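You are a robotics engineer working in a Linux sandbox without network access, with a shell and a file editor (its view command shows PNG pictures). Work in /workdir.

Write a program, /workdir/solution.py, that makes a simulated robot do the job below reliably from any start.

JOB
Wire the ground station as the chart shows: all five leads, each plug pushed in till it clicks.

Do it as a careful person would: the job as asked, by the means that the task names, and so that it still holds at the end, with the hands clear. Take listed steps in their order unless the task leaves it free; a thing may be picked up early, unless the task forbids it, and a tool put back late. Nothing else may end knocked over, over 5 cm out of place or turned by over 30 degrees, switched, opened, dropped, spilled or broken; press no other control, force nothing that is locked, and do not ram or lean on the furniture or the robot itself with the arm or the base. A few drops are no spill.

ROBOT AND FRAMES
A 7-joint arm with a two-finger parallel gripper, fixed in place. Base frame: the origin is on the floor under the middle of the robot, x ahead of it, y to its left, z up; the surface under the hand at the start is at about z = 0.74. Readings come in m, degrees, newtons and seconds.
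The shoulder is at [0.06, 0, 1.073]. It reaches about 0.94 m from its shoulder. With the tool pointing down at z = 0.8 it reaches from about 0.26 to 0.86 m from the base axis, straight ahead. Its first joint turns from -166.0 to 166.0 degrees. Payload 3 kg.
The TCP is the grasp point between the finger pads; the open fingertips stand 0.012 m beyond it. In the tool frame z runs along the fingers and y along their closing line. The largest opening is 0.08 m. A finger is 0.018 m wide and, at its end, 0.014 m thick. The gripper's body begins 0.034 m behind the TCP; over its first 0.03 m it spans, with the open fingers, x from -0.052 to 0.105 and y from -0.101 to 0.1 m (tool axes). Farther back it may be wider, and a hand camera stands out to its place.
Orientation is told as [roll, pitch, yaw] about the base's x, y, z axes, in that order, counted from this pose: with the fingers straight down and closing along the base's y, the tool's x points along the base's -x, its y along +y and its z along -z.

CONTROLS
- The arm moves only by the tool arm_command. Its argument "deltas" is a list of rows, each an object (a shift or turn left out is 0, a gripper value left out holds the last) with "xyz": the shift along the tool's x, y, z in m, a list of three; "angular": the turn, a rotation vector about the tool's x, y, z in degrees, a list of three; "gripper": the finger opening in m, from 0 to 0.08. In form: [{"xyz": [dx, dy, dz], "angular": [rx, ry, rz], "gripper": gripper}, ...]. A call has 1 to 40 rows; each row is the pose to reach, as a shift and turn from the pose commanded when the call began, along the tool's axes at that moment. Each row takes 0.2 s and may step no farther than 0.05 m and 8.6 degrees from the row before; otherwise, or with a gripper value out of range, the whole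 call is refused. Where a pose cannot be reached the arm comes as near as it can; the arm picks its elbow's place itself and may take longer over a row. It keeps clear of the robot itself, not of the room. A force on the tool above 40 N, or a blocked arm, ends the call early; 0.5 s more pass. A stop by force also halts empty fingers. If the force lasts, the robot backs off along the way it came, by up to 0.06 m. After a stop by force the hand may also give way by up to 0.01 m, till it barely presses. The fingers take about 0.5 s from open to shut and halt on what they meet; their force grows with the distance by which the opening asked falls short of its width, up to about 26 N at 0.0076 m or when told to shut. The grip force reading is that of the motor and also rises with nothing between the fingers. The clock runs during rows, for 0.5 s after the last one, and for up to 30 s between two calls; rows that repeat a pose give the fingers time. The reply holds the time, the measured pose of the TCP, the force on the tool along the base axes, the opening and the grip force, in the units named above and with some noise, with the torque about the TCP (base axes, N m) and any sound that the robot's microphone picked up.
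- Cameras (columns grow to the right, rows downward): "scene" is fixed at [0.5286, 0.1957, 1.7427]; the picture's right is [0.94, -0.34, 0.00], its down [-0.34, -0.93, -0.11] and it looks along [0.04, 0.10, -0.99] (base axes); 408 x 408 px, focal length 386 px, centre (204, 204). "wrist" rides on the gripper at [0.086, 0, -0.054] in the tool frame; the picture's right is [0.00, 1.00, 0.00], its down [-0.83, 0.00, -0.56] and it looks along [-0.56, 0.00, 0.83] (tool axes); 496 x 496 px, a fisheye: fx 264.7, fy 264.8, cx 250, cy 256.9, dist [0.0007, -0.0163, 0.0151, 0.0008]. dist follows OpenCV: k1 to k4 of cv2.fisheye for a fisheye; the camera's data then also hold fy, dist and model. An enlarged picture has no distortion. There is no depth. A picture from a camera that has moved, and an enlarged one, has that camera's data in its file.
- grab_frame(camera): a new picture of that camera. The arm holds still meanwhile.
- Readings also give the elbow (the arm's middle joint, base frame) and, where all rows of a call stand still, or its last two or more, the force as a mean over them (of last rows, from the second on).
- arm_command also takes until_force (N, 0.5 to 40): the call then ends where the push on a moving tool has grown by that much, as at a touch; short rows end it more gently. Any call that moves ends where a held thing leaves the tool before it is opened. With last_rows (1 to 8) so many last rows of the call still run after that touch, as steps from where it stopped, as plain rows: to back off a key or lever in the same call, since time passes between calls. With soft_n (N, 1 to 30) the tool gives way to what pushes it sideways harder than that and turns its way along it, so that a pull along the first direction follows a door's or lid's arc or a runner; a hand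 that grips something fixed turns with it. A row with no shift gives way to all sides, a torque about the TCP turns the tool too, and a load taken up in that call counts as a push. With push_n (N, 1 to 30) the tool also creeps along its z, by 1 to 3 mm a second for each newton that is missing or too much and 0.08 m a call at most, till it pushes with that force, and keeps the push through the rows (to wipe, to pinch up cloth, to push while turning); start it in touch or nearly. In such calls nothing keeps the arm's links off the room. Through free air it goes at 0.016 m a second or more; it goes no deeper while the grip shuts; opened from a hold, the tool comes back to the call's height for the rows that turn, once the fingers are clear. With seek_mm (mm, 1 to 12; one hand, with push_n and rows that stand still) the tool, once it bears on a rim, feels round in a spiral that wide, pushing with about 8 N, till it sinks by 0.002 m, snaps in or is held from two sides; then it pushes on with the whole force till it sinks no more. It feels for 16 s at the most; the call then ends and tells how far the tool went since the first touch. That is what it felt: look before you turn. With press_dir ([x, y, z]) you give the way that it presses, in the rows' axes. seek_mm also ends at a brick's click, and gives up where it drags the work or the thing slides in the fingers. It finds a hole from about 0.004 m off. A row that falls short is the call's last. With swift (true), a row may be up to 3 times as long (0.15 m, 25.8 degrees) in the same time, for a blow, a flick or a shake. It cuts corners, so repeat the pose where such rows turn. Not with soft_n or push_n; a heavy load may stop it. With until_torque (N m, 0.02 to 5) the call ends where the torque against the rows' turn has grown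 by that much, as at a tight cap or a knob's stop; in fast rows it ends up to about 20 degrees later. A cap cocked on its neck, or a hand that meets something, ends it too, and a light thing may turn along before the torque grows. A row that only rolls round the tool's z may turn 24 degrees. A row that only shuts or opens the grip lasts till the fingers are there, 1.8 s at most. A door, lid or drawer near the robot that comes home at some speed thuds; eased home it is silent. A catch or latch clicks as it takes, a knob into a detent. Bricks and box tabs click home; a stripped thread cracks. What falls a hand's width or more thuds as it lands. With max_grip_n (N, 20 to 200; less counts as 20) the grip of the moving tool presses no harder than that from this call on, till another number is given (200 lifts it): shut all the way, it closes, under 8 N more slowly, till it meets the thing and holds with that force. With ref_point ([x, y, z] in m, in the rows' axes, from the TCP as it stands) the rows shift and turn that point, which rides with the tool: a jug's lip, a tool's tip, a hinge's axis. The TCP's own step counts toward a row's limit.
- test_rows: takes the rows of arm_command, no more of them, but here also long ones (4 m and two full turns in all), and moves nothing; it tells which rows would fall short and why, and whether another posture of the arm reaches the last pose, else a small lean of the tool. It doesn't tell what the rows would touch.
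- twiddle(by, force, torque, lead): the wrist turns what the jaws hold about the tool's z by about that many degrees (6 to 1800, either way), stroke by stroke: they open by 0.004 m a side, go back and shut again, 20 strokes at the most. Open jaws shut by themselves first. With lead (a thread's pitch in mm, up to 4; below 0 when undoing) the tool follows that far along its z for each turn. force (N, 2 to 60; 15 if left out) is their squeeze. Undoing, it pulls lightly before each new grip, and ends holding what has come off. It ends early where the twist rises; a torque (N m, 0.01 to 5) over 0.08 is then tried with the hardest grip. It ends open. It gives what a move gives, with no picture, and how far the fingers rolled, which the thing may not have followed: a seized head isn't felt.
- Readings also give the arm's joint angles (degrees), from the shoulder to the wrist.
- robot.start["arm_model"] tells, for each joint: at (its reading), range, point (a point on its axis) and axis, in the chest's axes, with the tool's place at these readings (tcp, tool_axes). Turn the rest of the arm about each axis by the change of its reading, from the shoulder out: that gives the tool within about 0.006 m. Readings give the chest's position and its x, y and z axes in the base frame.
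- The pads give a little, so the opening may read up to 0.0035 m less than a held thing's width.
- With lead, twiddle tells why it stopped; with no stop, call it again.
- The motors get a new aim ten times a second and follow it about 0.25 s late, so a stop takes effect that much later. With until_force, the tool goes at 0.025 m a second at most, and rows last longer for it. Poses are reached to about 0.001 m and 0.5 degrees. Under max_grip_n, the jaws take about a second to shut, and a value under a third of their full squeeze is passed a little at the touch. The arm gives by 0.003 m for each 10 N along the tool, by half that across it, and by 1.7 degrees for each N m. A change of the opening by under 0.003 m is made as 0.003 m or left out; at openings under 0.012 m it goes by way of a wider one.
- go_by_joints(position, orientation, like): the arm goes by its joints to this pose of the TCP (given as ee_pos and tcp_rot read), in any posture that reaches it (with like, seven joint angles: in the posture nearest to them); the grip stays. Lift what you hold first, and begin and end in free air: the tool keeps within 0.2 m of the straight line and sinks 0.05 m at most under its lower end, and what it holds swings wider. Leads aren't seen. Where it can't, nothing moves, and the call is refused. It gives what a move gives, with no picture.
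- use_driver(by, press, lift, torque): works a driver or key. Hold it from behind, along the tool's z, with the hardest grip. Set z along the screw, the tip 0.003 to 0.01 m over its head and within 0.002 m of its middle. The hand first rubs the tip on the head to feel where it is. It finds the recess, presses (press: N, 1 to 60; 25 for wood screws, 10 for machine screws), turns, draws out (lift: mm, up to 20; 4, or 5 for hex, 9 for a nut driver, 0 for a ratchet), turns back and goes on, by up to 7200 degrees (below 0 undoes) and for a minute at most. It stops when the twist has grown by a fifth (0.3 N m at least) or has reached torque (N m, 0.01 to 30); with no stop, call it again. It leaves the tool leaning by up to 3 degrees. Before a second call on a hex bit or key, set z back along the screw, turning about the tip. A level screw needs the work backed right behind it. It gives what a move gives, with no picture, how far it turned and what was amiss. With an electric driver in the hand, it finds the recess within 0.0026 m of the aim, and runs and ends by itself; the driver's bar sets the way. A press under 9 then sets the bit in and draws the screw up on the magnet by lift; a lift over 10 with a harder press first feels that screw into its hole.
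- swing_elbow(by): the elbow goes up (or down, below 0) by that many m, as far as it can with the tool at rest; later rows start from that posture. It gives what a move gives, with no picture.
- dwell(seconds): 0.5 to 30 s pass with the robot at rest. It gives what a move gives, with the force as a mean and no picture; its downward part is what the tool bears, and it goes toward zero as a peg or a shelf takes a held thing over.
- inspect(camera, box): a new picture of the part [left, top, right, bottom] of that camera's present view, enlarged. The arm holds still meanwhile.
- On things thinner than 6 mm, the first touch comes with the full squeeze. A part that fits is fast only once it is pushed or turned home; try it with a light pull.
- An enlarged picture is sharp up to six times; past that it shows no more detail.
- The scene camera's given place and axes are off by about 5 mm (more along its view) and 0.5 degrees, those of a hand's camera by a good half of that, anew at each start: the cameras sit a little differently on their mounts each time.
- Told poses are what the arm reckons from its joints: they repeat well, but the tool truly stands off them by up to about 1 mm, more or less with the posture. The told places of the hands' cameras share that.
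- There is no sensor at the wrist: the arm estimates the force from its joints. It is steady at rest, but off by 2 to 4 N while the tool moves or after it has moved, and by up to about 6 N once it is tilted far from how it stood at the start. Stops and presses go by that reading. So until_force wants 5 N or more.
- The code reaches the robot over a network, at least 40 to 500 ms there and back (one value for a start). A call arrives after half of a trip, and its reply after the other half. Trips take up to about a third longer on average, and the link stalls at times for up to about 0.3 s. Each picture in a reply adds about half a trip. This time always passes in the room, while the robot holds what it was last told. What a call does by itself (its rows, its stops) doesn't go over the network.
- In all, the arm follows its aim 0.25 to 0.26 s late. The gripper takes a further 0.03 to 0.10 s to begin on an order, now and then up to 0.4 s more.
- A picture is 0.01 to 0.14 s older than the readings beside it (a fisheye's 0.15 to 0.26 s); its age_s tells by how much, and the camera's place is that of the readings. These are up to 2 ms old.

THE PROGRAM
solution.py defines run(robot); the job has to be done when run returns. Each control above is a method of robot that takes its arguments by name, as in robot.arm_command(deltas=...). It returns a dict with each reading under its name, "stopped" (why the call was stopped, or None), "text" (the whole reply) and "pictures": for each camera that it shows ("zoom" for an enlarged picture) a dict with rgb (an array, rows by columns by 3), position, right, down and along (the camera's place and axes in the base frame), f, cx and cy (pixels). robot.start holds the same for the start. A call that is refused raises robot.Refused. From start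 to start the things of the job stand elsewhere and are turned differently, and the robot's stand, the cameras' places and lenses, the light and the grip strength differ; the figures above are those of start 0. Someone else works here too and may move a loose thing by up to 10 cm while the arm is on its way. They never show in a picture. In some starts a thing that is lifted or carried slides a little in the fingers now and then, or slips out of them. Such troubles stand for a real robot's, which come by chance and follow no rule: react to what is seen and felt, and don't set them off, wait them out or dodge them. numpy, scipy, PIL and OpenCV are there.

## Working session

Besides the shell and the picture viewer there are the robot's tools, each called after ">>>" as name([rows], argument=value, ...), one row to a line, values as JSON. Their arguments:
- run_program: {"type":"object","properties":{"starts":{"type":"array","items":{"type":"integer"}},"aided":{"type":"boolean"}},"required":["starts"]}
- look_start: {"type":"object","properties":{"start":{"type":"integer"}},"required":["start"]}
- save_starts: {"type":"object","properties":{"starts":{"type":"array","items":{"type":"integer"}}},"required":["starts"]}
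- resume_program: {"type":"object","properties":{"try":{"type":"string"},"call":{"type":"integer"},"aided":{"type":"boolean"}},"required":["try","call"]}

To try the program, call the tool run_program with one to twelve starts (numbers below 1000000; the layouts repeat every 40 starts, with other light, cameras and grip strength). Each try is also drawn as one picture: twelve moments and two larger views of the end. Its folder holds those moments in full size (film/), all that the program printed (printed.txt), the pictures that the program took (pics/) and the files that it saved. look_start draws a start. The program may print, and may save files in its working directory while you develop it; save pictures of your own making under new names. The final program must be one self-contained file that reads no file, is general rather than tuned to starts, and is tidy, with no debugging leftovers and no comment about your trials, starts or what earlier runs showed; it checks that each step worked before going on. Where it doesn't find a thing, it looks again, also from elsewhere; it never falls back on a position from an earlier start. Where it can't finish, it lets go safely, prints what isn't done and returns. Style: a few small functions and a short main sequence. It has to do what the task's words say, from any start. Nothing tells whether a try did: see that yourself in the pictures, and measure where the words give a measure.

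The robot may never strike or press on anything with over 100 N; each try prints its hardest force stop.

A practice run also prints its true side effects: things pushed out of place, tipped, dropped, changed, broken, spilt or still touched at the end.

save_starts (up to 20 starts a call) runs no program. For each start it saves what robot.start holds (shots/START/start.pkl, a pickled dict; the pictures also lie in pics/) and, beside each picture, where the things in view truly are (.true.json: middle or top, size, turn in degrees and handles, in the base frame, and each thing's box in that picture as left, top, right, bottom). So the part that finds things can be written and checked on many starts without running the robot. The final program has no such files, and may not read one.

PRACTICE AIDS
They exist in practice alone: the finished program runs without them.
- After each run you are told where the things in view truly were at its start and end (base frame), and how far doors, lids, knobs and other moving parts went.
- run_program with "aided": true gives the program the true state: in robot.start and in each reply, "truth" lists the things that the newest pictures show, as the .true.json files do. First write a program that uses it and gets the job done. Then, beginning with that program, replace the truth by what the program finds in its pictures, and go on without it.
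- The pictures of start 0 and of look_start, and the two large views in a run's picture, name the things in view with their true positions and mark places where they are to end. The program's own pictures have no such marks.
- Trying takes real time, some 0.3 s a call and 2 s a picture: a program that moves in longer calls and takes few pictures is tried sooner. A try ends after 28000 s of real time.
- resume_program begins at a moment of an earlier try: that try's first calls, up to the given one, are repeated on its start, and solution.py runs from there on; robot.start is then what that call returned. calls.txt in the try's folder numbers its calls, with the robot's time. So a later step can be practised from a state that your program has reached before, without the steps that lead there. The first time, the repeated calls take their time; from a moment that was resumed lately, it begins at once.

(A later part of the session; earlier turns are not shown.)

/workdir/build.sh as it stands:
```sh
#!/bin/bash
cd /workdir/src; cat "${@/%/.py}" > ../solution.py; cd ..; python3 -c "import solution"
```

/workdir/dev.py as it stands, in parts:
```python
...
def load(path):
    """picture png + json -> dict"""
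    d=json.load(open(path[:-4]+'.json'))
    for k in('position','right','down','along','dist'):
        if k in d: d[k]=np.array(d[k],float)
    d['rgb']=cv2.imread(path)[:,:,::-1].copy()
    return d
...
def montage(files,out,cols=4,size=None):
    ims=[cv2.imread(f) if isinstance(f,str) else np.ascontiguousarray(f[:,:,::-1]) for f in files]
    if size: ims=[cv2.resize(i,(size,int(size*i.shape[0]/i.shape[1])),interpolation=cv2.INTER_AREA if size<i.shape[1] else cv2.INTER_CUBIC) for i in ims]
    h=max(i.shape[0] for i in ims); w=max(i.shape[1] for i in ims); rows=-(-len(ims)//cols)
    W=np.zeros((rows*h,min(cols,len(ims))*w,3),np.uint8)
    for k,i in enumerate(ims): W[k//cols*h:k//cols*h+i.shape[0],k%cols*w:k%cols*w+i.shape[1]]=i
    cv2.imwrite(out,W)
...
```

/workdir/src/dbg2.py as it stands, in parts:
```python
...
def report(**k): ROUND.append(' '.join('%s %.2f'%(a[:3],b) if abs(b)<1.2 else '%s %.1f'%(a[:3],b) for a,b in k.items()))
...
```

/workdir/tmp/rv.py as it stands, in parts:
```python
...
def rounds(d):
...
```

```bash
cd /workdir && cat src/dbg.py src/dbg2.py src/quiet.py src/res.py; cat tmp/ed.py tmp/rv.py tmp/mkres.py; ls runs; cat last.sh
```

```text
# ---- development only
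import pickle, time
LOG=[]; _look=Arm.look; _send=Arm.send; _adjust=adjust; _sight=sight_sockets
def _truth(arm,T):
    out=[]
    for t in T or []:
        if 'plug' in t['name']:
            yaw=np.degrees(np.arctan2(arm.frame[1,0],arm.frame[0,0]))
            out.append(dict(colour=t['name'].split()[0],c=apply(np.linalg.inv(arm.frame),t['centre']),heading=(t['yaw']-yaw+180)%360-180,tilt=t['tilt'],size=t['size']))
    return out
class Spy:
    def __init__(s,robot): s._r=robot; s.start=robot.start; s.Refused=robot.Refused; s.n=0; s.truth=None; s.arm=None
    def __getattr__(s,name):
        def call(**kw):
            r=getattr(s._r,name)(**kw); s.n+=1
            if r.get('pictures'): s.truth=r.get('truth')
            return r
        return call
def look(arm,points):
    import sys
    v=_look(arm,points)
    LOG.append(dict(n=arm.robot.n,tag=sys._getframe(1).f_code.co_name,frame=arm.frame.copy(),mount=arm.mount.copy(),tool=arm.measured,gap=arm.gap,truth=_truth(arm,arm.robot.truth),note=dict(NOTE)))
    return v
NOTE={}
Arm.look=look
HEARD=[]
def send(arm,path,grip=None,**o):
    ok=_send(arm,path,grip,**o)
    for l in arm.reading['text'].splitlines():
        if l.startswith('heard') and l!='heard: snap': ROUND.append('<%s@%d>'%(l[7:],arm.robot.n))
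    st=arm.reading['stopped']
    if st and 'as much as was asked' not in st: print('   !! call',arm.robot.n,st[:150],arm.reading['wrist_force'])
    elif 'out of reach' in arm.reading['text']: print('   !! reach',arm.robot.n,[l for l in arm.reading['text'].splitlines() if 'out of reach' in l][0][44:])
    elif ok and np.linalg.norm(arm.measured[:3,3]-path[-1][:3,3])>0.009: print('   !! short',arm.robot.n,arm.measured[:3,3]-path[-1][:3,3])
    return ok
Arm.send=send
def adjust(arm,s):
    e=_adjust(arm,s); NOTE['cal']=(len(s),e); SIGHT[:]=[(p,t,{k:v for k,v in pic.items() if k!='rgb'},px) for p,t,pic,px in s]; return e
SIGHT=[]
def dump():
    pickle.dump(LOG,open('log.pkl','wb')); pickle.dump(SIGHT,open('sight.pkl','wb'))
np.set_printoptions(suppress=True,precision=4,legacy='1.25')

# ---- development only
ROUND=[]; SCENES=[]
def report(**k): ROUND.append(' '.join('%s %.2f'%(a[:3],b) if abs(b)<1.2 else '%s %.1f'%(a[:3],b) for a,b in k.items()))
def _wrap(name,after):
    f=globals()[name]
    def g(*a,**k):
        r=f(*a,**k); after(r,*a); return r
    globals()[name]=g
def _scene(r,views,bare):
    NOTE['round']=NOTE.get('round',-1)+1; SCENES.append(dict(points=r.points.astype(np.float32),colours=r.colours,plugs=[(p.colour,tuple(p.kind),p.pose,p.score) for p in r.plugs],outs=list(r.outs.values()),n=LOG[-1]['n']))
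_wrap('make_out',_scene)
def _choose(r,arm,scene,tried):
    g,s=r
    if g is None: print('   nothing to take; plugs',[(p.colour,(p.pose[:3,3]*1e3).round(),round(p.score,2)) for p in scene.plugs]); return
    p=g.plug; d=apply(np.linalg.inv(p.pose),g.tool[:3,3])*1e3; e=(g.entry-g.tool)[:3,3]*1e3
    SCENES[-1]['grasp']=(g.tool,g.entry,g.opening)
    ROUND.append('%d %s (%d,%d,%.0f) h%d s%.2f c%.1f%s'%(SOCKETS.index(s),p.colour[:3],*p.pose[:3,3]*1e3,yaw_of(p.pose),p.score,g.cost,' CABLE' if g.by_cable else '')+(' p%d'%round(pitch_of(p.pose)) if abs(pitch_of(p.pose))>3 else '')+' a%d'%round(d[1])+(' m%d'%round(heading_of(g.tool)-yaw_of(p.pose)) if abs(heading_of(g.tool)-yaw_of(p.pose))>1 else '')+(' l%d'%round(lean_of(g.tool)) if lean_of(g.tool)>1 else '')+(' z%.0f'%(g.tool[2,3]*1e3) if g.tool[2,3]>0.015 else '')+(' e(%d,%d,%d)'%tuple(e) if e.any() else ''))
_wrap('choose',_choose)
_wrap('take',lambda r,arm,g: ROUND.append('| dz %.1f F%.0f gap %.1f%s |'%((arm.measured-g.tool)[2,3]*1e3,arm.reading['wrist_force'][2],(arm.gap-(CABLE if g.by_cable else g.plug.kind.width))*1e3,'' if r else ' MISS')))
_wrap('parking',lambda r,arm,sc,p,t,n,d: ROUND.append('park (%d,%d)'%tuple(apply(r@np.linalg.inv(t),p.pose[:3,3])[:2]*1e3)))
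def _done(r,arm,*a):
    LINES.append(('r%d n%d '%(NOTE['round'],SCENES[-1]['n'])+' '.join(ROUND)+(' OK' if r else ' --'),r and not any(x[0]=='<' for x in ROUND) and sum(x.startswith('dep') for x in ROUND)<=1 and sum(x.startswith('pus') for x in ROUND)==1)); ROUND.clear()
    if VERBOSE or not LINES[-1][1]: print(LINES[-1][0])
LINES=[]; ROUNDS=30
_wrap('plug_in',_done); _wrap('push_again',lambda r,arm,s,anew:(ROUND.insert(0,('AGAIN' if anew else 'PRESS')+' %d out %.1f'%(SOCKETS.index(s),SCENES[-1]['outs'][SOCKETS.index(s)]*1e3)),_done(r,arm)))
_run=run
def run(robot):
    robot=Spy(robot); t0=time.time()
    try: _run(robot)
    finally:
        dump(); pickle.dump(SCENES,open('scenes.pkl','wb')); open('lines.txt','w').write('\n'.join(l for l,_ in LINES))
        print('rounds',len(LINES),'cal %d %.2f'%(NOTE['cal'][0],NOTE['cal'][1]*1e3),'outs',np.round(np.array(SCENES[-1]['outs'])*1e3,1).tolist() if SCENES else '','real',round(time.time()-t0))

_check=held_alone
def held_alone(arm,plug):
    NOTE['plug']=(plug.colour,tuple(plug.kind),plug.pose); r=_check(arm,plug); LOG[-1]['tag']='check_hold'; return r
VERBOSE=False


def find_station(arm):
    arm.calibrate(np.array([[0.7072753691679594, 0.7069379101397779, 0.000585982533672286, 0.3150721804901779], [-0.7069376675098038, 0.7072756119132082, -0.0005857035042588152, 0.6944771880497489], [-0.0008285071663357897, 5.366418501522204e-10, 0.9999996567878786, 0.7401912708465266], [0.0, 0.0, 0.0, 1.0]]),np.array([[0.9999967121641544, 0.002475909123948518, -0.0006674840009630994, -0.00046749611868538197], [-0.002477348825200041, 0.9999945882231672, -0.002164778782421239, 0.0004869042978460936], [0.0006621205931499197, 0.0021664252556895854, 0.9999974340956741, 0.003895091776236767], [0.0, 0.0, 0.0, 1.0]]),np.array([[1.0, 0.0, 0.0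, 0.00025475206291744265], [0.0, 1.0, 0.0, -6.801085514070896e-05], [0.0, 0.0, 1.0, 0.0006938929190128147], [0.0, 0.0, 0.0, 1.0]])); NOTE['cal']=(0,0)
    arm.move(at_height(arm.command,0.15)); return True
ROUNDS=2
_run0=_run
def _run(robot):
    robot.start=dict(robot.dwell(seconds=0.5),pictures=robot.grab_frame(camera='wrist')['pictures']); _run0(robot)
_home=still_home
def still_home(scene,clicked,renewed,heard):
    if NOTE['round']==0:
        clicked=[s for s in SOCKETS if scene.outs[s]<np.inf]; heard+=['snap']*len(clicked)
    return _home(scene,clicked,renewed,heard)
def sub(p,*pairs):
    p='/workdir/src/'+p+'.py'; s=open(p).read()
    for a,b in pairs:
        assert s.count(a)==1,(s.count(a),a)
        s=s.replace(a,b)
    open(p,'w').write(s)
def between(p,a,b,new):
    p='/workdir/src/'+p+'.py'; s=open(p).read(); i=s.index(a); j=s.index(b,i) if b else len(s)
    open(p,'w').write(s[:i]+new+s[j:])
from dev import *
import sys,time
g=lib('a_head','b_arm','c_station','d_survey','e_leads','f_plan'); globals().update({k:v for k,v in g.items() if k not in('project',)})
def rundir(r): return r if '/' in str(r) else sorted(glob.glob('runs/%s'%r if '_' in str(r) else 'runs/%03d_*'%int(r)))[0]
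def views_of(ls): return [LeadView(View(load(l['file']),l['frame'],l['mount'])) for l in ls]
def rounds(d):
    L=runlog(rundir(d)); out=[]; prev=None
    for l in L:
        if l['tag']=='scan':
            if prev!='scan' or len(out[-1]['scan'])==6: out.append(dict(scan=[],other=[]))
            out[-1]['scan'].append(l)
        elif out: out[-1]['other'].append(l)
        prev=l['tag']
    return out
def outline(v,p,colour=(255,0,255),im=None,n=2):
    im=v.picture['rgb'].copy() if im is None else im
    cs,_=cv2.findContours(silhouette(v,plug_parts(p.kind)[:n],p.pose),cv2.RETR_EXTERNAL,cv2.CHAIN_APPROX_NONE); cv2.drawContours(im,cs,-1,colour,1); return im
def crop(v,im,c,half,size=300):
    u=v.project(np.array(c)); r=half*v.picture['f']/np.linalg.norm(c-v.eye)
    M=np.array([[size/2/r,0,size/2-u[0]*size/2/r],[0,size/2/r,size/2-u[1]*size/2/r]])
    return cv2.warpAffine(im,M,(size,size),flags=cv2.INTER_CUBIC)

def show(run,ks,out='tmp/m.png',half=0.07,cols=6,size=300,at=None):
    d=rundir(run); R=rounds(d); S=pickle.load(open(d+'/scenes.pkl','rb')); ims=[]
    for k in ks:
        sc=S[k]; V=views_of(R[k]['scan'])
        c=np.array(at) if at is not None else sc['grasp'][0][:3,3]*(1,1,0.4)
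        W=sorted(V,key=lambda v:abs(v.eye[0]-c[0]))[:2]
        quads=[]
        if 'grasp' in sc:
            tool,entry,op=sc['grasp']
            quads=[(apply(t,[(x*9*MM,s*(op/2+y),12*MM) for x,y in((-1,0),(1,0),(1,14*MM),(-1,14*MM))]),col) for t,col in((entry,(0,160,0)),(tool,(0,255,255))) for s in(-1,1)]
        for v in W:
            im=crop(v,v.picture['rgb'],c,half,size); u=v.project(c); r=half*v.picture['f']/np.linalg.norm(c-v.eye)
            for q,col in quads: cv2.polylines(im,[np.int32((v.project(q)-u)*size/2/r+size/2)],True,col,1)
            cv2.putText(im,'r%d'%k,(3,15),0,0.5,(255,0,255),1); ims.append(im)
        im=np.full((size,size,3),60,np.uint8); px=lambda p:np.int32((np.asarray(p)[...,:2]-c[:2])*(-1,1)*size/2/half+size/2)
        PAL=dict(yellow=(255,255,0),red=(255,0,0),white=(255,255,255),blue=(0,80,255),black=(0,255,0))
        for i in np.argsort(sc['points'][:,2]):
            p=sc['points'][i]; cv2.circle(im,tuple(px(p).tolist()),2,(np.array(PAL[sc['colours'][i]])*(0.35+0.65*min(p[2]/0.036,1))).tolist(),-1)
        for q,col in quads: cv2.polylines(im,[px(q)],True,col,1)
        for colr,kd,P,s in sc['plugs']:
            w,l=kd[1]/2,kd[3]/2; cv2.polylines(im,[px(apply(P,[(-w,-l,0),(w,-l,0),(w,l,0),(0,l+kd[4],0),(-w,l,0)]))],True,(255,0,255),1)
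        ims.append(im)
    montage(ims,out,cols)
def overview(run,k,size=(900,420)):
    V=views_of(rounds(run)[k]['scan']); V.sort(key=lambda v:v.eye[0])
    P=grid(np.array([0.25,-0.12,0.015]),-X,span(0.33,0.66/size[0]),Y,span(0.33*size[1]/size[0],0.66/size[0]))
    W=[V[0],V[2],V[4]]; near=np.argmin([abs(P[...,0]-v.eye[0]) for v in W],0)
    S=[v.sample(P) for v in W]; im=np.choose(near[...,None],S).astype(np.uint8)
    cv2.putText(im,'%s r%d'%(run,k),(3,15),0,0.5,(255,0,255),1); return im
if __name__=='__main__':
    if sys.argv[1]=='o': montage([overview(sys.argv[2],int(k)) for k in sys.argv[3:]],'tmp/m.png',2)
    else: show(sys.argv[1],[int(k) for k in sys.argv[2:]])
# usage: mkres.py RUN NROUNDS -> src/res.py, a harness that goes on from a resumed moment
from rv import *
d=rundir(sys.argv[1]); L=runlog(d); S=[Sighting(*s) for s in pickle.load(open(d+'/sight.pkl','rb'))]
class A:
    frame=L[-1]['frame']
    def calibrate(s,f,m,t): s.frame,s.mount,s.tip=f,m,t
a=A(); adjust(a,S)
open('src/res.py','w').write('''

def find_station(arm):
    arm.calibrate(np.array(%r),np.array(%r),np.array(%r)); NOTE['cal']=(0,0)
    arm.move(at_height(arm.command,0.15)); return True
ROUNDS=%d
_run0=_run
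def _run(robot):
    robot.start=dict(robot.dwell(seconds=0.5),pictures=robot.grab_frame(camera='wrist')['pictures']); _run0(robot)
_home=still_home
def still_home(scene,clicked,renewed,heard):
    if NOTE['round']==0:
        clicked=[s for s in SOCKETS if scene.outs[s]<np.inf]; heard+=['snap']*len(clicked)
    return _home(scene,clicked,renewed,heard)
'''%(a.frame.tolist(),a.mount.tolist(),a.tip.tolist(),int(sys.argv[2])))
002_start1
004_start0
005_start0
006_start0
007_start0
008_start0
009_start0
010_start0
011_start0
012_start5
013_start25
014_start0
015_start1
015_start15
015_start33
015_start39
015_start5
015_start8
016_start10
016_start12
016_start14
016_start17
016_start3
016_start30
016_start36
016_start37
017_start0
018_start9
019_start5
020_start5
021_start5
021_start77
022_start41
022_start48
022_start55
022_start70
022_start73
022_start79
023_start42
023_start43
023_start44
023_start48
023_start73
023_start79
024_start46
024_start47
024_start49
024_start50
024_start51
024_start52
024_start53
024_start54
024_start56
024_start57
025_start47
025_start50
025_start53
025_start58
025_start59
025_start60
025_start61
025_start62
025_start63
025_start64
026_start64
027_start64
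028_start64
029_start59
030_start59
031_start64
032_start59
033_start64
033_start65
033_start66
033_start67
033_start68
033_start69
033_start71
033_start72
033_start74
033_start75
033_start76
033_start78
034_start64
035_start68
#!/bin/bash
ls -d /workdir/runs/*|tail -${1:-1}
```

```bash
cd /workdir && cat > final.sh <<'EOF'
#!/bin/bash
cd /workdir/src; cat a_head.py b_arm.py c_station.py d_survey.py e_leads.py f_plan.py g_act.py | grep -v '^ *report(' > ../solution.py; cd ..; python3 -c "import solution"; wc -l solution.py; awk 'length>120' solution.py; python3 -m pyflakes solution.py 2>/dev/null
EOF
chmod +x final.sh; ./final.sh; cp -r src tmp/src_033; ls shots | wc -l; ls shots/3 shots/3/pics; for r in 64 67 71 72; do echo "== $r"; cat runs/033_start$r/lines.txt | cut -c1-190; echo; done
```

```text
1122 solution.py
                     ramp(2.5 * cool - light, 0.5, 0.85) * ramp(light, -0.3, -0.5) * (1 - bluish) * ramp(cool, -0.2, -0.05)],
40
shots/3:
pics
start.pkl

shots/3/pics:
000_scene.json
000_scene.png
000_scene.true.json
000_wrist.json
000_wrist.png
000_wrist.true.json
== 64
r0 n38 0 yel (-10,-50,7) h1 s1.28 c0.8 p3 a-3 l6 | dz -0.5 F0 gap -1.6 | own 0.72 oth 0.00 sag 0.00 dep -10.3 pus -0.87 OK
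r1 n72 2 yel (44,-35,5) h-3 s1.27 c0.8 p3 a-3 l6 | dz -0.4 F1 gap -1.2 | own 0.55 oth 0.01 sag 0.00 dep -10.4 pus 0.87 OK
r2 n106 5 red (129,-108,5) h-13 s1.28 c0.2 a-3 | dz 0.8 F2 gap -1.4 | own 0.90 oth 0.00 sag 0.00 dep -6.5 pus -0.53 OK
r3 n137 1 red (87,-91,5) h40 s1.10 c3.7 a-3 e(-29,2,13) | dz 0.2 F3 gap -1.4 | own 0.89 oth 0.00 sag 0.00 dep -6.3 pus -1.4 OK
r4 n169 3 whi (179,-96,4) h7 s1.25 c0.2 a-3 | dz -0.3 F2 gap -1.0 | own 0.86 oth 0.00 sag 0.00 pus 0.42 OK
r5 n199 6 whi (235,-75,5) h-29 s1.07 c3.3 a-3 m10 e(-28,10,12) | dz 7.7 F-1 gap 9.0 MISS | --
r6 n221 6 whi (244,-65,4) h-33 s1.16 c5.2 a-3 m10 e(-27,-10,12) | dz -0.2 F2 gap -1.0 | bac 48.0 own 0.88 oth 0.00 sag 0.00 pus -1.2 OK
r7 n253 <pop, pop, pop@242> 6 whi (282,-23,5) h-29 s1.16 c5.9 p4 a-2 m32 l10 | dz -0.3 F3 gap -1.0 | own 0.65 oth 0.00 sag 0.00 pus -0.26 OK
r8 n284 1 red (129,-63,11) h26 s0.83 c4.0 p-19 a-3 l3 e(-5,-15,19) fla 13.0 gap -0.40 f 11.8 | dz 0.6 F2 gap -1.2 | own 0.86 oth 0.00 sag 0.00 dep -5.1 pus 2.5 OK
r9 n318 8 blu (346,-49,5) h3 s1.02 c2.6 a-3 l6 e(0,-13,4) | dz -0.1 F0 gap -0.8 | bac 23.3 own 0.98 oth 0.00 sag 0.00 pus 1.4 OK
r10 n351 4 blu (279,-59,5) h9 s0.87 c4.4 a0 e(-29,-5,13) | dz 9.3 F2 gap 6.0 MISS | --
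r11 n373 4 blu (277,-58,5) h13 s0.93 c3.3 p3 a-7 e(-13,8,13) | dz 3.1 F9 gap -1.0 | own 0.96 oth 0.00 sag 0.00 pus -1.7 OK
r12 n405 9 bla (370,-136,3) h-3 s1.17 c2.6 a-3 m10 e(1,-13,4) | dz -0.2 F1 gap -1.4 | bac 16.2 own 0.98 oth 0.01 sag 0.00 dep -7.3 pus -2.0 OK
r13 n440 7 bla (304,-141,7) h65 s1.15 c1.1 a-3 m10 | dz -0.0 F3 gap -1.2 | bac 19.2 own 0.79 oth 0.12 park (320,-119) --
r14 n465 7 bla (314,-123,4) h60 s1.17 c0.2 p-4 a-4 | dz -0.1 F1 gap -1.2 | own 0.92 oth 0.04 sag 0.00 dep -6.2 pus 1.3 OK
r16 n509 5 red (279,-71,5) h-68 s1.09 c9.9 a-7 m32 l13 e(-15,-2,13) | dz 0.0 F2 gap -1.4 | own 0.88 oth 0.00 sag 0.00 dep -7.0 pus -8.0 OK
r17 n543 PRESS 3 out 2.3 pus -1.6 OK
r17 n543 PRESS 9 out 4.5 pus -0.88 OK
r17 n543 PRESS 6 out 4.8 pus 0.78 OK
r18 n591 PRESS 1 out 2.0 pus -1.08 OK
r19 n615 PRESS 2 out 2.0 pus -1.03 OK
r19 n615 PRESS 0 out 5.2 pus -1.3 OK
r20 n647 PRESS 7 out 2.0 pus -1.3 OK
r21 n669 PRESS 9 out 4.2 pus -0.98 OK
r22 n691 PRESS 0 out 5.8 pus 0.29 OK
r22 n691 PRESS 1 out 5.8 pus -2.0 OK
r22 n691 PRESS 7 out 5.8 pus -1.6 OK

== 67
r0 n38 0 yel (16,-130,5) h20 s1.29 c0.2 p4 a-2 | dz 0.5 F-0 gap -1.5 | own 0.78 oth 0.00 sag 0.00 dep -8.5 pus -1.7 OK
r1 n70 2 yel (71,-68,5) h-29 s1.13 c5.4 a-3 m10 z17 e(4,13,0) | dz 0.8 F-2 gap -1.5 | own 0.77 oth 0.00 sag 0.00 dep -8.6 pus -0.95 OK
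r2 n104 9 bla (448,-72,4) h-19 s1.10 c0.4 a-3 l3 | dz 0.1 F-0 gap -1.3 | own 0.97 oth 0.00 sag 0.00 dep -6.9 pus -1.12 OK
r3 n138 7 bla (397,-40,5) h-9 s1.20 c0.8 a-3 l6 | dz 0.3 F-0 gap -1.5 | own 0.96 oth 0.02 sag 0.00 dep -6.7 pus 0.01 OK
r4 n170 1 red (136,-79,6) h-29 s1.16 c0.2 p-6 a-4 | dz 0.4 F-0 gap -1.5 | own 0.86 oth 0.00 sag 0.00 dep -7.1 pus -2.6 sag 0.00 dep -7.6 pus -7.8 sag 0.00 dep -10.5 sag 0.00 dep -6.6 pus -1.
r5 n232 5 red (152,-104,5) h-55 s1.24 c0.2 a-3 | dz 0.6 F-0 gap -1.3 | own 0.85 oth 0.00 sag 0.00 dep -7.9 sag 0.00 dep -7.1 pus -1.8 OK
r6 n269 AGAIN 7 out 1.3 <pop@276> sag 0.00 dep -6.5 pus -0.71 OK
r7 n300 6 whi (262,-66,5) h-3 s1.06 c1.9 a-7 | dz 0.1 F2 gap -1.0 | own 0.89 oth 0.00 sag 0.00 pus -0.13 OK
r8 n333 3 whi (216,-59,6) h18 s1.12 c2.3 p6 a-2 e(-14,7,12) | dz -0.1 F2 gap -0.9 | own 0.83 oth 0.00 sag 0.00 pus -0.78 OK
r9 n366 AGAIN 7 out 2.0 <pop@375> sag 0.00 dep -6.8 pus -0.48 OK
r10 n399 4 blu (304,-64,6) h18 s0.81 c7.7 CABLE p4 a-50 m4 | dz 0.4 F-0 gap -1.8 | park (310,-129) --
r11 n422 4 blu (282,-114,6) h36 s0.93 c1.6 a-7 m10 | dz 0.3 F-0 gap -0.8 | bac 20.2 own 0.99 oth 0.00 sag 0.00 pus -6.8 OK
r12 n455 8 blu (312,-45,8) h32 s0.91 c7.8 CABLE p-4 a-81 m-12 z17 | dz -0.2 F-2 gap -0.9 | park (319,-79) --
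r13 n478 8 blu (317,-48,8) h29 s0.79 c8.5 CABLE p-9 a-42 m4 z20 e(14,-21,0) | dz 0.1 F-0 gap -0.6 | park (290,-79) --
r14 n501 8 blu (316,-36,10) h22 s0.67 c7.4 CABLE p-12 a-70 m8 z20 | dz -0.3 F-0 gap -0.9 | park (369,-59) --
r15 n522 8 blu (322,-38,9) h22 s0.77 c7.2 CABLE p-16 a-61 m4 z24 | dz 0.3 F-0 gap -0.9 | park (390,-79) <pop@530> --
r16 n544 7 bla (397,-23,5) h-46 s1.15 c9.4 CABLE a-40 m28 l6 | dz 0.5 F0 gap -2.0 | park (399,-69) --
r17 n566 8 blu (341,-56,6) h22 s0.91 c1.5 p-4 a-3 l3 | dz 0.4 F0 gap -0.8 | own 0.97 oth 0.00 sag 0.00 pus -1.3 OK
r18 n599 7 bla (365,-41,10) h2 s0.77 c6.0 CABLE p-20 a-42 z26 | dz 0.1 F-1 gap -2.0 | park (350,-69) --
r19 n620 7 bla (350,-67,7) h1 s1.00 c0.2 p-10 a-4 fla 12.9 gap -0.40 f 10.8 | dz 0.1 F2 gap -1.3 | own 0.77 oth 0.03 sag 0.00 dep -9.0 sag 0.00 dep -7.0 pus 0.30 OK
r20 n665 PRESS 7 out 5.8 pus -1.7 OK
r20 n665 PRESS 9 out 3.8 pus -1.18 OK

== 71
r0 n38 8 blu (346,-103,6) h1 s1.07 c0.2 a-3 | dz -0.2 F0 gap -0.8 | own 0.98 oth 0.00 sag 0.00 pus 0.32 OK
r1 n69 4 blu (292,-96,6) h37 s1.00 c0.2 a-3 | dz 0.2 F1 gap -0.8 | own 0.95 oth 0.00 sag 0.00 pus 0.24 OK
r2 n101 9 bla (456,-53,6) h13 s0.89 c0.6 a-3 l3 | dz 0.1 F0 gap -1.3 | own 0.97 oth 0.02 sag 0.00 dep -7.2 pus -0.96 OK
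r3 n133 7 bla (393,-40,5) h11 s0.81 c6.8 CABLE p4 a-59 m4 | dz 0.3 F2 gap -1.5 | park (420,-99) --
r4 n154 7 bla (380,-114,4) h50 s1.04 c0.2 a-3 | dz 0.2 F1 gap -1.1 | bac 19.6 own 0.96 oth 0.01 sag 0.00 dep -7.4 pus -0.07 OK
r5 n187 6 whi (176,-131,6) h-14 s1.10 c0.2 p3 a-3 | dz 0.3 F1 gap -0.8 | own 0.91 oth 0.00 sag 0.00 pus 1.10 OK
r6 n217 0 yel (90,-166,5) h70 s1.30 c0.2 p4 a-2 | dz 0.4 F0 gap -1.4 | own 0.76 oth 0.00 sag 0.00 dep -9.3 pus 0.61 OK
r7 n251 3 whi (130,-95,6) h29 s1.14 c6.1 a-3 m10 z17 e(16,-19,0) | dz -0.0 F-0 gap -0.8 | bac 9.8 own 0.92 oth 0.00 sag 0.00 pus -0.93 OK
r8 n285 2 yel (104,-72,5) h5 s0.86 c8.0 CABLE a-80 m-48 | dz 0.1 F1 gap -1.3 | park (99,-89) --
r9 n306 2 yel (124,-130,10) h-67 s1.17 c4.6 a-7 z17 | dz -0.0 F0 gap -1.2 | own 0.72 oth 0.01 sag 0.38 dep -9.3 pus 1.11 sag 4.4 dep -8.1 pus 1.8 sag 4.4 dep -8.3 pus 0.72 sag 6.2 park (90,-
r10 n364 2 yel (93,-131,4) h-59 s1.28 c0.2 p-4 a-4 | dz 0.3 F1 gap -1.2 | own 0.86 oth 0.00 sag 0.00 dep -10.2 pus 1.9 OK
r11 n397 1 red (119,-30,7) h-6 s0.95 c7.2 CABLE a-59 m8 z17 | dz 0.1 F2 gap -1.3 | park (120,-59) --
r12 n420 1 red (118,-54,7) h9 s1.03 c6.0 CABLE a-39 m12 z23 | dz 0.1 F-0 gap -1.3 | park (90,-109) --
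r13 n443 5 red (61,-123,7) h83 s1.15 c1.4 p11 a1 fla 12.8 gap -0.50 f 10.9 | dz 0.0 F0 gap -1.3 | own 0.77 oth 0.03 park (80,-169) <pop@458> --
r14 n473 2 yel (124,-112,7) h-50 s1.18 c0.5 p-4 a0 | dz 0.1 F0 gap -1.2 | own 0.86 oth 0.00 sag 0.00 dep -12.9 sag 0.00 dep -10.1 pus 2.5 OK
r15 n511 1 red (69,-168,5) h63 s1.28 c2.3 a-3 e(-15,-5,13) | dz 0.1 F1 gap -1.3 | own 0.86 oth 0.00 sag 0.00 dep -7.7 sag 0.00 dep -7.2 pus -0.41 OK
r16 n554 5 red (25,-45,6) h50 s1.18 c9.4 CABLE p7 a-68 m-12 e(12,9,8) | dz 4.0 F1 gap -4.0 MISS | --
r17 n575 <pop@564> 1 red (-57,-104,0) h98 s0.77 c2.8 p-10 a-5 fla 6.5 gap -1.10 f 2.1 | dz -7.4 F2 gap -6.6 MISS | --
r18 n600 1 red (-58,-105,-5) h100 s0.75 c6.5 CABLE p-20 a-56 m-20 l3 z29 | dz 0.7 F1 gap -1.1 | park (10,-189) --
r19 n624 1 red (32,-43,14) h61 s0.56 c6.0 CABLE p-26 a-46 z41 | dz -0.0 F1 gap -4.0 MISS | --
r20 n646 1 red (25,-154,10) h144 s1.04 c0.2 p-18 a-4 fla 12.9 gap -0.70 f 1.5 | dz -0.3 F1 gap -1.1 | own 0.70 oth 0.00 sag 0.00 dep -7.3 pus 0.87 OK
r21 n686 5 red (39,-59,7) h59 s1.15 c10.6 p5 a-6 m-32 l13 | dz 0.0 F1 gap -1.3 | own 0.94 oth 0.00 sag 0.00 dep -7.0 pus -4.4 sag 9.4 park (69,-59) --
r23 n737 5 red (113,-67,11) h19 s0.00 c7.6 CABLE a-64 m-84 z32 | dz 0.2 F1 gap -1.5 | park (140,-160) --
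r24 n759 5 red (135,-157,6) h-74 s1.28 c0.8 a-3 | dz -0.1 F1 gap -1.1 | own 0.92 oth 0.00 sag 0.96 dep -5.5 pus 0.64 OK
r25 n793 PRESS 1 out 2.3 pus -0.79 OK
r26 n817 PRESS 2 out 2.0 pus -1.6 OK

== 72
r0 n38 0 yel (4,-87,5) h17 s1.29 c0.2 p7 a-2 | dz 0.5 F-0 gap -1.0 | own 0.77 oth 0.00 sag 0.00 dep -9.3 pus -0.13 OK
r1 n72 2 yel (61,-51,6) h-18 s1.26 c0.8 a-3 l6 | dz 0.1 F0 gap -1.4 | own 0.79 oth 0.00 sag 0.00 dep -8.9 pus -1.16 OK
r2 n106 9 bla (436,-67,4) h4 s1.10 c0.2 p6 a-2 | dz 0.4 F0 gap -1.3 | own 0.92 oth 0.02 sag 0.00 dep -7.0 pus -0.83 OK
r3 n140 7 bla (377,-53,4) h22 s1.13 c6.0 CABLE a-40 m4 | dz 0.5 F-0 gap -1.7 | park (400,-69) --
r4 n163 7 bla (381,-59,4) h29 s1.14 c3.7 p7 a-6 m-10 e(14,-6,13) | dz 0.3 F0 gap -1.3 | own 0.97 oth 0.01 sag 0.00 dep -6.3 pus 0.41 OK
r5 n197 4 blu (302,-62,6) h13 s0.93 c0.2 a-3 | dz 0.4 F0 gap -0.7 | own 0.99 oth 0.00 sag 0.00 pus 0.54 OK
r6 n230 8 blu (343,-48,6) h-22 s1.00 c5.2 a-7 m10 l6 e(29,-6,14) | dz 2.4 F7 gap -0.7 | bac 32.4 own 0.98 oth 0.00 <pop@239> sag 0.00 pus -5.3 OK
r7 n262 7 bla (312,-60,5) h37 s0.92 c1.8 p-8 a-4 m-20 | dz 0.1 F1 gap -1.3 | own 0.92 oth 0.00 sag 0.00 dep -4.6 pus -0.64 sag 0.00 dep -4.3 pus -0.89 sag 0.00 dep -4.6 pus -3.6 sag 0.00 dep
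r8 n362 7 bla (338,-64,6) h18 s0.82 c1.8 p-14 a-4 fla 14.3 gap -1.3 f 10.1 | dz 2.5 F-0 gap -1.3 | own 0.67 oth 0.13 park (309,-89) --
r9 n390 7 bla (308,-91,7) h33 s1.12 c0.2 p-8 a-4 | dz 0.4 F3 gap -1.3 | own 0.86 oth 0.03 sag 0.00 dep -6.1 pus 1.4 OK
r10 n422 5 red (157,-77,5) h6 s1.24 c0.2 a-3 | dz 0.2 F1 gap -1.3 | own 0.79 oth 0.00 sag 0.00 dep -6.5 pus -0.31 OK
r11 n456 1 red (111,-81,5) h31 s1.18 c2.0 a-3 e(7,-11,4) | dz 0.4 F0 gap -1.3 | bac 11.7 own 0.84 oth 0.00 sag 0.00 dep -7.2 pus -0.71 OK
r12 n491 6 whi (258,-52,5) h5 s1.10 c2.4 p4 a-2 l3 e(12,-10,12) | dz 0.6 F2 gap -1.0 | bac 12.4 own 0.70 oth 0.00 sag 0.00 pus 0.92 OK
r13 n523 3 whi (209,-51,5) h15 s0.90 c8.4 CABLE a-37 e(15,4,8) | dz 4.7 F12 gap -4.0 MISS | --
r14 n546 3 whi (203,-53,6) h26 s0.93 c10.5 a-7 m-10 e(26,-14,12) | dz 6.6 F4 gap 9.6 MISS | --
r15 n568 3 whi (207,-48,5) h25 s0.99 c10.5 CABLE p8 a-36 m-40 e(15,-4,8) | dz 6.9 F3 gap 26.0 MISS | --
r16 n590 3 whi (206,-46,4) h25 s0.99 c12.5 p3 a-6 m-10 l13 e(25,-14,11) | dz 5.6 F3 gap 9.6 MISS | <pop, pop@598> --
r17 n610 5 red (233,-30,6) h-1 s1.17 c4.6 a0 l3 z18 | dz 6.1 F9 gap -11.0 MISS | --
r18 n631 5 red (234,-30,4) h-3 s1.18 c4.2 p5 a1 l3 z18 | dz 6.3 F6 gap -11.0 MISS | --
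r19 n652 4 blu (168,-27,9) h27 s0.92 c6.4 CABLE p-8 a-41 m-16 z20 | dz -0.1 F0 gap -1.3 | park (140,-59) --
r20 n673 4 blu (136,-60,9) h26 s0.84 c2.6 p-10 a-1 m-10 fla 12.9 gap -0.30 f 0.00 | dz 0.1 F-0 gap -0.7 | own 0.96 oth 0.00 sag 0.00 pus -4.5 sag 0.00 pus -4.1 sag 0.00 pus -8.5 sag 0.00 pus
r21 n771 5 red (222,-114,10) h-17 s0.85 c4.2 p-4 a-3 z17 | dz -0.0 F1 gap -1.3 | own 0.84 oth 0.00 sag 0.00 dep -6.6 pus -0.70 OK
r22 n805 4 blu (144,-88,9) h41 s0.92 c3.7 p-11 a-4 z17 fla 12.9 gap -0.30 f -1.10 | dz -4.2 F-1 gap -0.7 | own 0.91 oth 0.01 sag 0.00 pus 0.17 OK
r23 n841 3 whi (205,-22,6) h15 s0.99 c8.3 CABLE a-47 e(13,-7,8) | dz 0.6 F1 gap -1.3 | park (250,-69) --
r24 n861 3 whi (238,-63,4) h19 s1.14 c0.2 a-3 | dz 0.3 F-0 gap -0.9 | bac 10.5 own 0.87 oth 0.00 sag 0.00 pus 0.45 OK
r25 n895 PRESS 5 out 2.0 pus -1.5 OK
r25 n895 PRESS 1 out 2.0 pus -2.5 OK
r25 n895 PRESS 7 out 3.8 pus 0.26 OK
r25 n895 PRESS 9 out 5.8 pus -2.1 OK
r26 n953 PRESS 8 out 2.0 pus -1.6 OK
r26 n953 PRESS 9 out 4.5 pus -1.6 OK
r26 n953 PRESS 7 out 5.0 pus -0.84 OK
```

```bash
cd /workdir && grep -h "^r7 \|^r20 " runs/033_start72/lines.txt; grep -h "^r4 \|^r5 " runs/033_start67/lines.txt; cat > tmp/t_pr.py <<'EOF'
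from rv import *
ims=[]
for run,k in (('033_start72',7),('033_start72',20),('033_start67',4)):
    R=rounds(run)[k]
    o=R['other']; print([l['tag'] for l in o])
    for l in (o[:3]+o[-1:]):
        im=load(l['file'])['rgb']; ims.append(cv2.resize(im,(400,400)))
montage(ims,'tmp/m.png',4)
EOF
./py tmp/t_pr.py
```

```text
r7 n262 7 bla (312,-60,5) h37 s0.92 c1.8 p-8 a-4 m-20 | dz 0.1 F1 gap -1.3 | own 0.92 oth 0.00 sag 0.00 dep -4.6 pus -0.64 sag 0.00 dep -4.3 pus -0.89 sag 0.00 dep -4.6 pus -3.6 sag 0.00 dep -4.9 pus 0.69 sag 0.00 dep -5.2 pus 0.25 sag 0.00 dep -5.2 pus -1.4 sag 0.00 dep -5.1 pus -4.9 park (339,-59) --
r20 n673 4 blu (136,-60,9) h26 s0.84 c2.6 p-10 a-1 m-10 fla 12.9 gap -0.30 f 0.00 | dz 0.1 F-0 gap -0.7 | own 0.96 oth 0.00 sag 0.00 pus -4.5 sag 0.00 pus -4.1 sag 0.00 pus -8.5 sag 0.00 pus -1.04 sag 0.00 pus -3.8 sag 0.00 pus -3.9 sag 0.00 pus -8.8 park (140,-89) --
r4 n170 1 red (136,-79,6) h-29 s1.16 c0.2 p-6 a-4 | dz 0.4 F-0 gap -1.5 | own 0.86 oth 0.00 sag 0.00 dep -7.1 pus -2.6 sag 0.00 dep -7.6 pus -7.8 sag 0.00 dep -10.5 sag 0.00 dep -6.6 pus -1.05 OK
r5 n232 5 red (152,-104,5) h-55 s1.24 c0.2 a-3 | dz 0.6 F-0 gap -1.3 | own 0.85 oth 0.00 sag 0.00 dep -7.9 sag 0.00 dep -7.1 pus -1.8 OK
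['check_hold', 'look_at_held', 'look_at_held', 'look_at_held', 'look_at_held', 'look_at_held', 'look_at_held', 'look_at_held']
['check_hold', 'look_at_held', 'look_at_held', 'look_at_held', 'look_at_held', 'look_at_held', 'look_at_held', 'look_at_held']
['check_hold', 'look_at_held', 'look_at_held', 'look_at_held', 'look_at_held']
```

View /workdir/tmp/m.png

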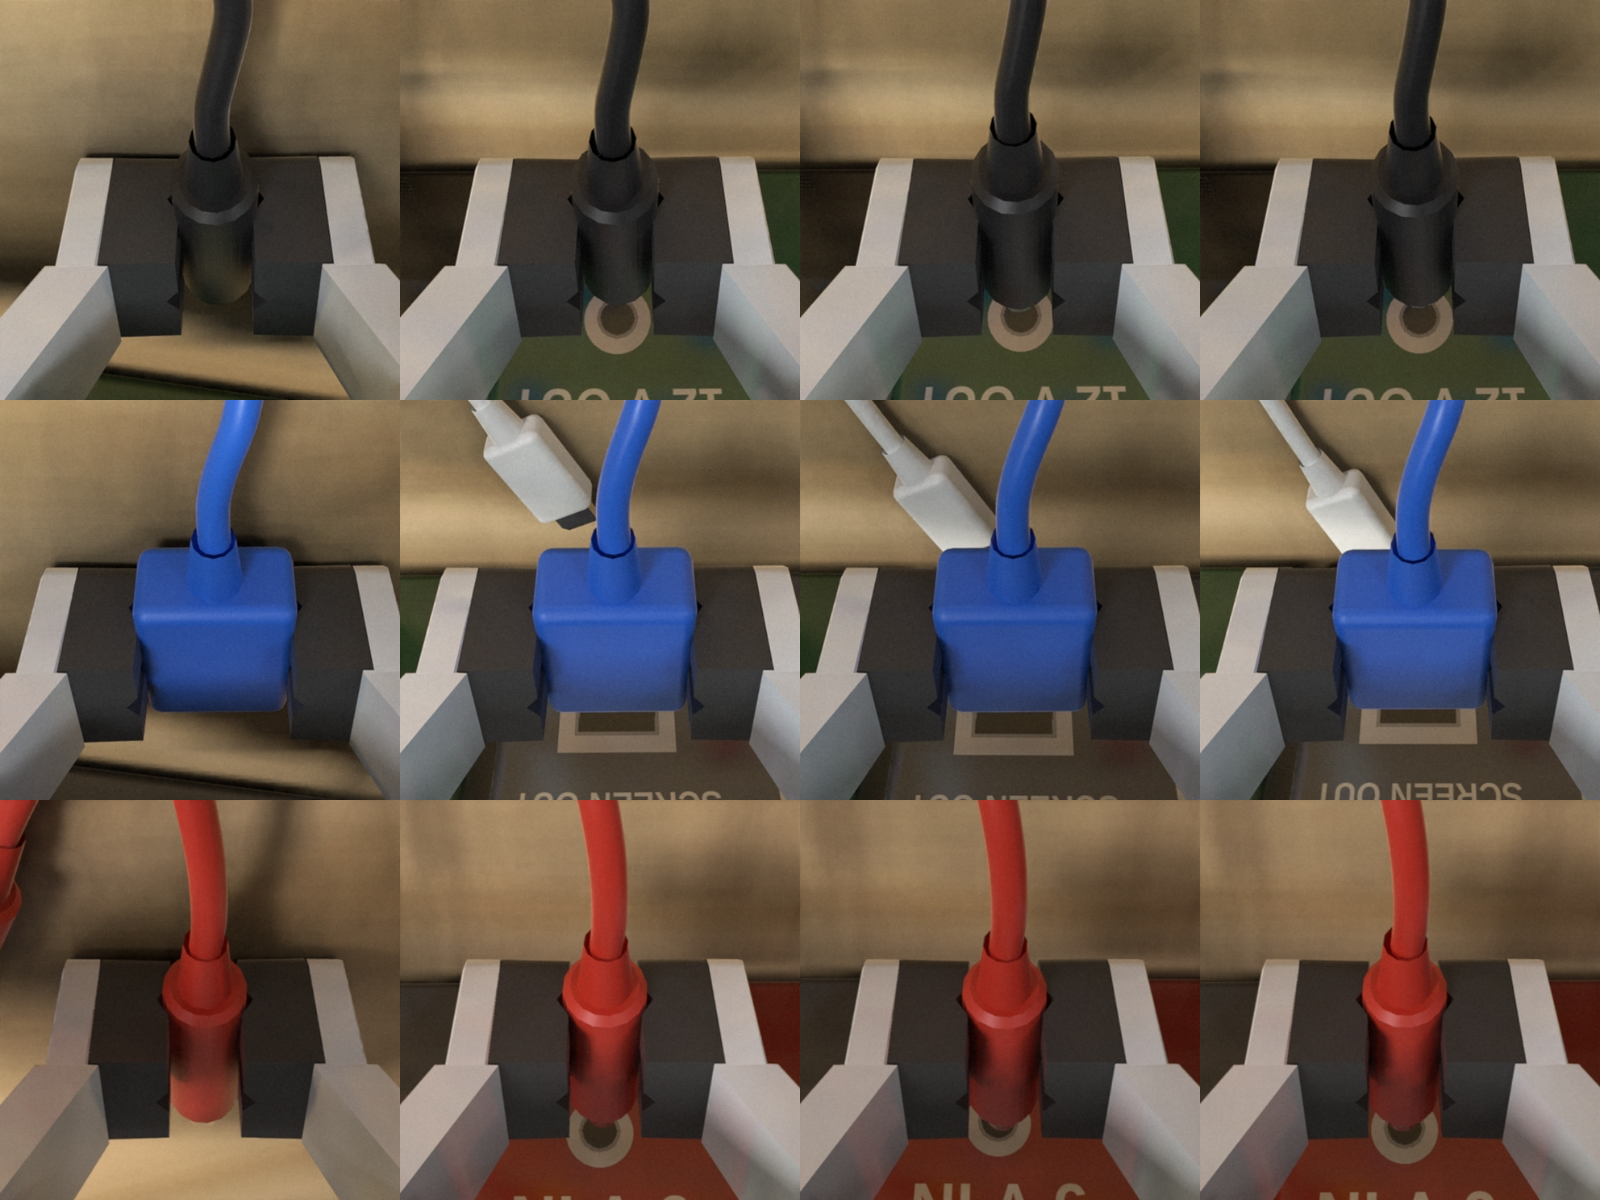

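```bash
cd /workdir && for f in runs/02[345]_*/lines.txt runs/033_*/lines.txt; do r=$(basename $(dirname $f)); grep -h "<.*pop" $f | grep -v AGAIN | sed "s/^/$r /; s/ n[0-9]* / /; s/| own.*oth [0-9.]*//; s/sag [0-9.]* //g" | cut -c1-170; done; for f in runs/02[45]_*/lines.txt runs/033_*/lines.txt; do echo -n "$(basename $(dirname $f) | sed s/_start/:/)=$(grep -c . $f) "; done
```

```text
025_start64 r5 6 whi (237,-74,5) h-31 s1.07 c3.3 a-3 m10 e(-27,10,12) | dz 0.0 F1 gap -1.0 | bac 30.0 own 0.76 oth 0.00 pus -6.4 pus -4.4 pus -4.0 pus -3.3 pus -3.3 pus -
025_start64 r21 <pop@586> 1 red (62,-46,6) h21 s1.23 c2.2 p5 a-6 m-10 l6 | dz -0.3 F3 gap -1.4  dep -10.9 dep -8.4 dep -11.2 dep -10.9 dep -11.1 dep -7.0 pus -1.3 OK
033_start64 r7 <pop, pop, pop@242> 6 whi (282,-23,5) h-29 s1.16 c5.9 p4 a-2 m32 l10 | dz -0.3 F3 gap -1.0  pus -0.26 OK
033_start67 r15 8 blu (322,-38,9) h22 s0.77 c7.2 CABLE p-16 a-61 m4 z24 | dz 0.3 F-0 gap -0.9 | park (390,-79) <pop@530> --
033_start68 r10 <pop@346> 9 bla (470,-93,7) h-39 s1.19 c1.8 p-4 a-3 l10 | dz 0.3 F-1 gap -1.3  dep -8.5 dep -7.7 pus 0.17 OK
033_start71 r13 5 red (61,-123,7) h83 s1.15 c1.4 p11 a1 fla 12.8 gap -0.50 f 10.9 | dz 0.0 F0 gap -1.3  park (80,-169) <pop@458> --
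033_start71 r17 <pop@564> 1 red (-57,-104,0) h98 s0.77 c2.8 p-10 a-5 fla 6.5 gap -1.10 f 2.1 | dz -7.4 F2 gap -6.6 MISS | --
033_start72 r6 8 blu (343,-48,6) h-22 s1.00 c5.2 a-7 m10 l6 e(29,-6,14) | dz 2.4 F7 gap -0.7 | bac 32.4 own 0.98 oth 0.00 <pop@239> pus -5.3 OK
033_start72 r16 3 whi (206,-46,4) h25 s0.99 c12.5 p3 a-6 m-10 l13 e(25,-14,11) | dz 5.6 F3 gap 9.6 MISS | <pop, pop@598> --
024:46=11 024:47=12 024:49=13 024:50=13 024:51=12 024:52=11 024:53=26 024:54=10 024:56=12 024:57=11 025:47=14 025:50=12 025:53=13 025:58=11 025:59=18 025:60=11 025:61=16 025:62=14 025:63=15 025:64=30 033:64=27 033:65=15 033:66=14 033:67=22 033:68=12 033:69=18 033:71=26 033:72=32 033:74=12 033:75=10 033:76=14 033:78=14 
```

```bash
cd /workdir && grep -H '!!' runs/02[345]_*/printed.txt runs/033_*/printed.txt | cut -c1-230; grep -h "^rounds" runs/025_*/printed.txt runs/033_*/printed.txt
```

```text
runs/023_start73/printed.txt:   !! short 577 [-0.0009 -0.0089 -0.003 ]
runs/024_start46/printed.txt:   !! call 43 stopped in row 15: the force on the tool passed its limit at 40 N (the readings are from after the stop); the commanded pose is now the measured one [-0.5, -0.9, 0.5]
runs/024_start50/printed.txt:   !! call 356 stopped in row 5: the force on the tool passed its limit at 40 N (the readings are from after the stop); the commanded pose is now the measured one [2.1, 2.0, 2.5]
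runs/024_start53/printed.txt:   !! call 621 stopped in row 1: the force on the tool passed its limit at 40 N (the readings are from after the stop); the commanded pose is now the measured one [-3.1, -1.9, -0.5]
runs/025_start50/printed.txt:   !! short 175 [ 0.0007 -0.0089 -0.0013]
runs/025_start50/printed.txt:   !! call 291 stopped in row 5: the force on the tool passed its limit at 40 N (the readings are from after the stop); the commanded pose is now the measured one [2.3, 0.4, 1.7]
runs/025_start59/printed.txt:   !! short 201 [-0.0001 -0.0085 -0.0062]
runs/025_start59/printed.txt:   !! short 202 [ 0.0001 -0.0082 -0.0064]
runs/025_start59/printed.txt:   !! short 203 [-0.0002 -0.0089 -0.0061]
runs/025_start59/printed.txt:   !! short 204 [ 0.     -0.0085 -0.0064]
runs/025_start64/printed.txt:   !! short 203 [ 0.0006 -0.0076 -0.0052]
runs/025_start64/printed.txt:   !! call 204 stopped in row 15: the force on the tool passed its limit at 40 N (the readings are from after the stop); the commanded pose is now the measured one [-6.8, -0.1, 3.1]
runs/033_start71/printed.txt:   !! call 457 stopped in row 12: the force on the tool passed its limit at 53 N (the readings are from after the stop); the commanded pose is now the measured one [-0.6, 4.8, -1.0]
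runs/033_start71/printed.txt:   !! short 702 [ 0.0013 -0.0074 -0.0055]
runs/033_start71/printed.txt:   !! short 703 [ 0.0012 -0.0077 -0.006 ]
runs/033_start71/printed.txt:   !! short 704 [ 0.0015 -0.0089 -0.0064]
runs/033_start71/printed.txt:   !! short 705 [ 0.0013 -0.0114 -0.0093]
runs/033_start72/printed.txt:   !! call 266 stopped in row 15: the force on the tool passed its limit at 40 N (the readings are from after the stop); the commanded pose is now the measured one [-0.3, 0.6, 0.0]
runs/033_start74/printed.txt:   !! call 114 stopped in row 6: the held thing left the tool; the commanded pose is now the measured one [0.9, 0.4, -1.2]
runs/033_start74/printed.txt:   !! call 216 stopped in row 7: the held thing left the tool; the commanded pose is now the measured one [0.5, -0.3, -0.6]
runs/033_start78/printed.txt:   !! call 169 stopped in row 1: the force on the tool passed its limit at 40 N (the readings are from after the stop); the commanded pose is now the measured one [0.1, -1.5, -1.8]
runs/033_start78/printed.txt:   !! short 261 [ 0.0001 -0.0088 -0.0045]
rounds 14 cal 35 0.32 outs [0.8, 1.5, 0.8, 0.7, 0.9, 1.0, 0.8, 0.8, 0.5, 0.5] real 746
rounds 12 cal 35 0.12 outs [1.2, 1.5, 1.5, 0.5, 0.8, 1.5, 0.8, 0.8, 1.0, 0.8] real 774
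rounds 13 cal 35 0.13 outs [0.8, 1.0, 1.2, 0.5, 0.8, 0.5, 0.8, 1.8, 0.9, 1.2] real 824
rounds 11 cal 35 0.15 outs [1.5, 0.8, 1.0, 1.4, 0.9, 1.8, 0.9, 0.8, 0.8, 1.2] real 724
rounds 18 cal 35 0.12 outs [1.5, 1.2, 1.8, 0.8, 0.8, 1.4, 0.6, 0.5, 0.4, 1.2] real 1179
rounds 11 cal 35 0.24 outs [1.0, 1.2, 1.2, 0.5, 0.6, 1.2, 0.0, 1.5, 0.9, 0.8] real 727
rounds 16 cal 35 0.15 outs [1.2, 1.2, 1.2, 0.6, 0.8, 0.8, 0.5, 0.1, 0.4, 0.5] real 940
rounds 14 cal 35 0.13 outs [1.4, 1.0, 1.5, 0.8, 1.4, 1.3, 0.9, 1.0, 0.9, 1.2] real 847
rounds 15 cal 35 0.18 outs [0.9, 1.0, 0.9, 0.9, 0.5, 0.8, 0.5, 1.5, 0.4, 1.5] real 876
rounds 30 cal 35 0.19 outs [1.5, 1.5, 1.8, 1.4, 1.2, 2.5, inf, 4.0, 0.9, 4.2] real 1500
rounds 27 cal 35 0.31 outs [1.5, 1.0, 1.5, 0.9, 0.8, 1.5, 1.2, 1.5, 1.7, 3.5] real 1340
rounds 15 cal 35 0.24 outs [0.8, 0.8, 0.8, 0.2, 0.8, 0.6, 0.5, 1.0, 0.5, 0.9] real 988
rounds 14 cal 35 0.15 outs [1.0, 0.5, 1.2, 0.6, 1.0, 1.2, 0.3, 0.5, 0.9, 0.5] real 1021
rounds 22 cal 35 0.16 outs [1.0, 1.5, 1.8, 0.5, 1.0, 1.5, 0.5, 1.5, 0.5, 2.0] real 1268
rounds 12 cal 35 0.12 outs [0.8, 0.8, 0.8, 1.4, 0.7, 1.0, 0.4, 0.1, 0.9, 1.5] real 1058
rounds 18 cal 35 0.20 outs [1.2, 1.2, 1.8, 0.6, 0.5, 1.2, 0.8, 2.0, 1.0, 3.8] real 1063
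rounds 26 cal 35 0.14 outs [1.8, 1.0, 1.0, 1.0, 0.5, 0.5, 0.9, 0.5, 0.2, 1.0] real 1790
rounds 32 cal 35 0.24 outs [0.9, 2.0, 1.4, 1.4, 1.2, 1.2, 0.9, 5.5, 1.3, 3.8] real 2008
rounds 12 cal 33 0.11 outs [1.0, 0.8, 0.8, 0.3, 0.8, 1.4, 0.1, 0.8, 0.2, 1.2] real 960
rounds 10 cal 35 0.15 outs [1.2, 1.2, 1.2, 0.5, 1.1, 1.5, 0.0, 1.0, 0.5, 0.5] real 819
rounds 14 cal 35 0.18 outs [0.9, 0.9, 1.8, 0.5, 0.5, 1.5, 0.6, 0.8, 0.9, 0.5] real 1129
rounds 14 cal 33 0.15 outs [1.0, 1.5, 1.5, 0.6, 0.5, 1.0, 0.5, 0.5, 0.9, 0.5] real 1016
```

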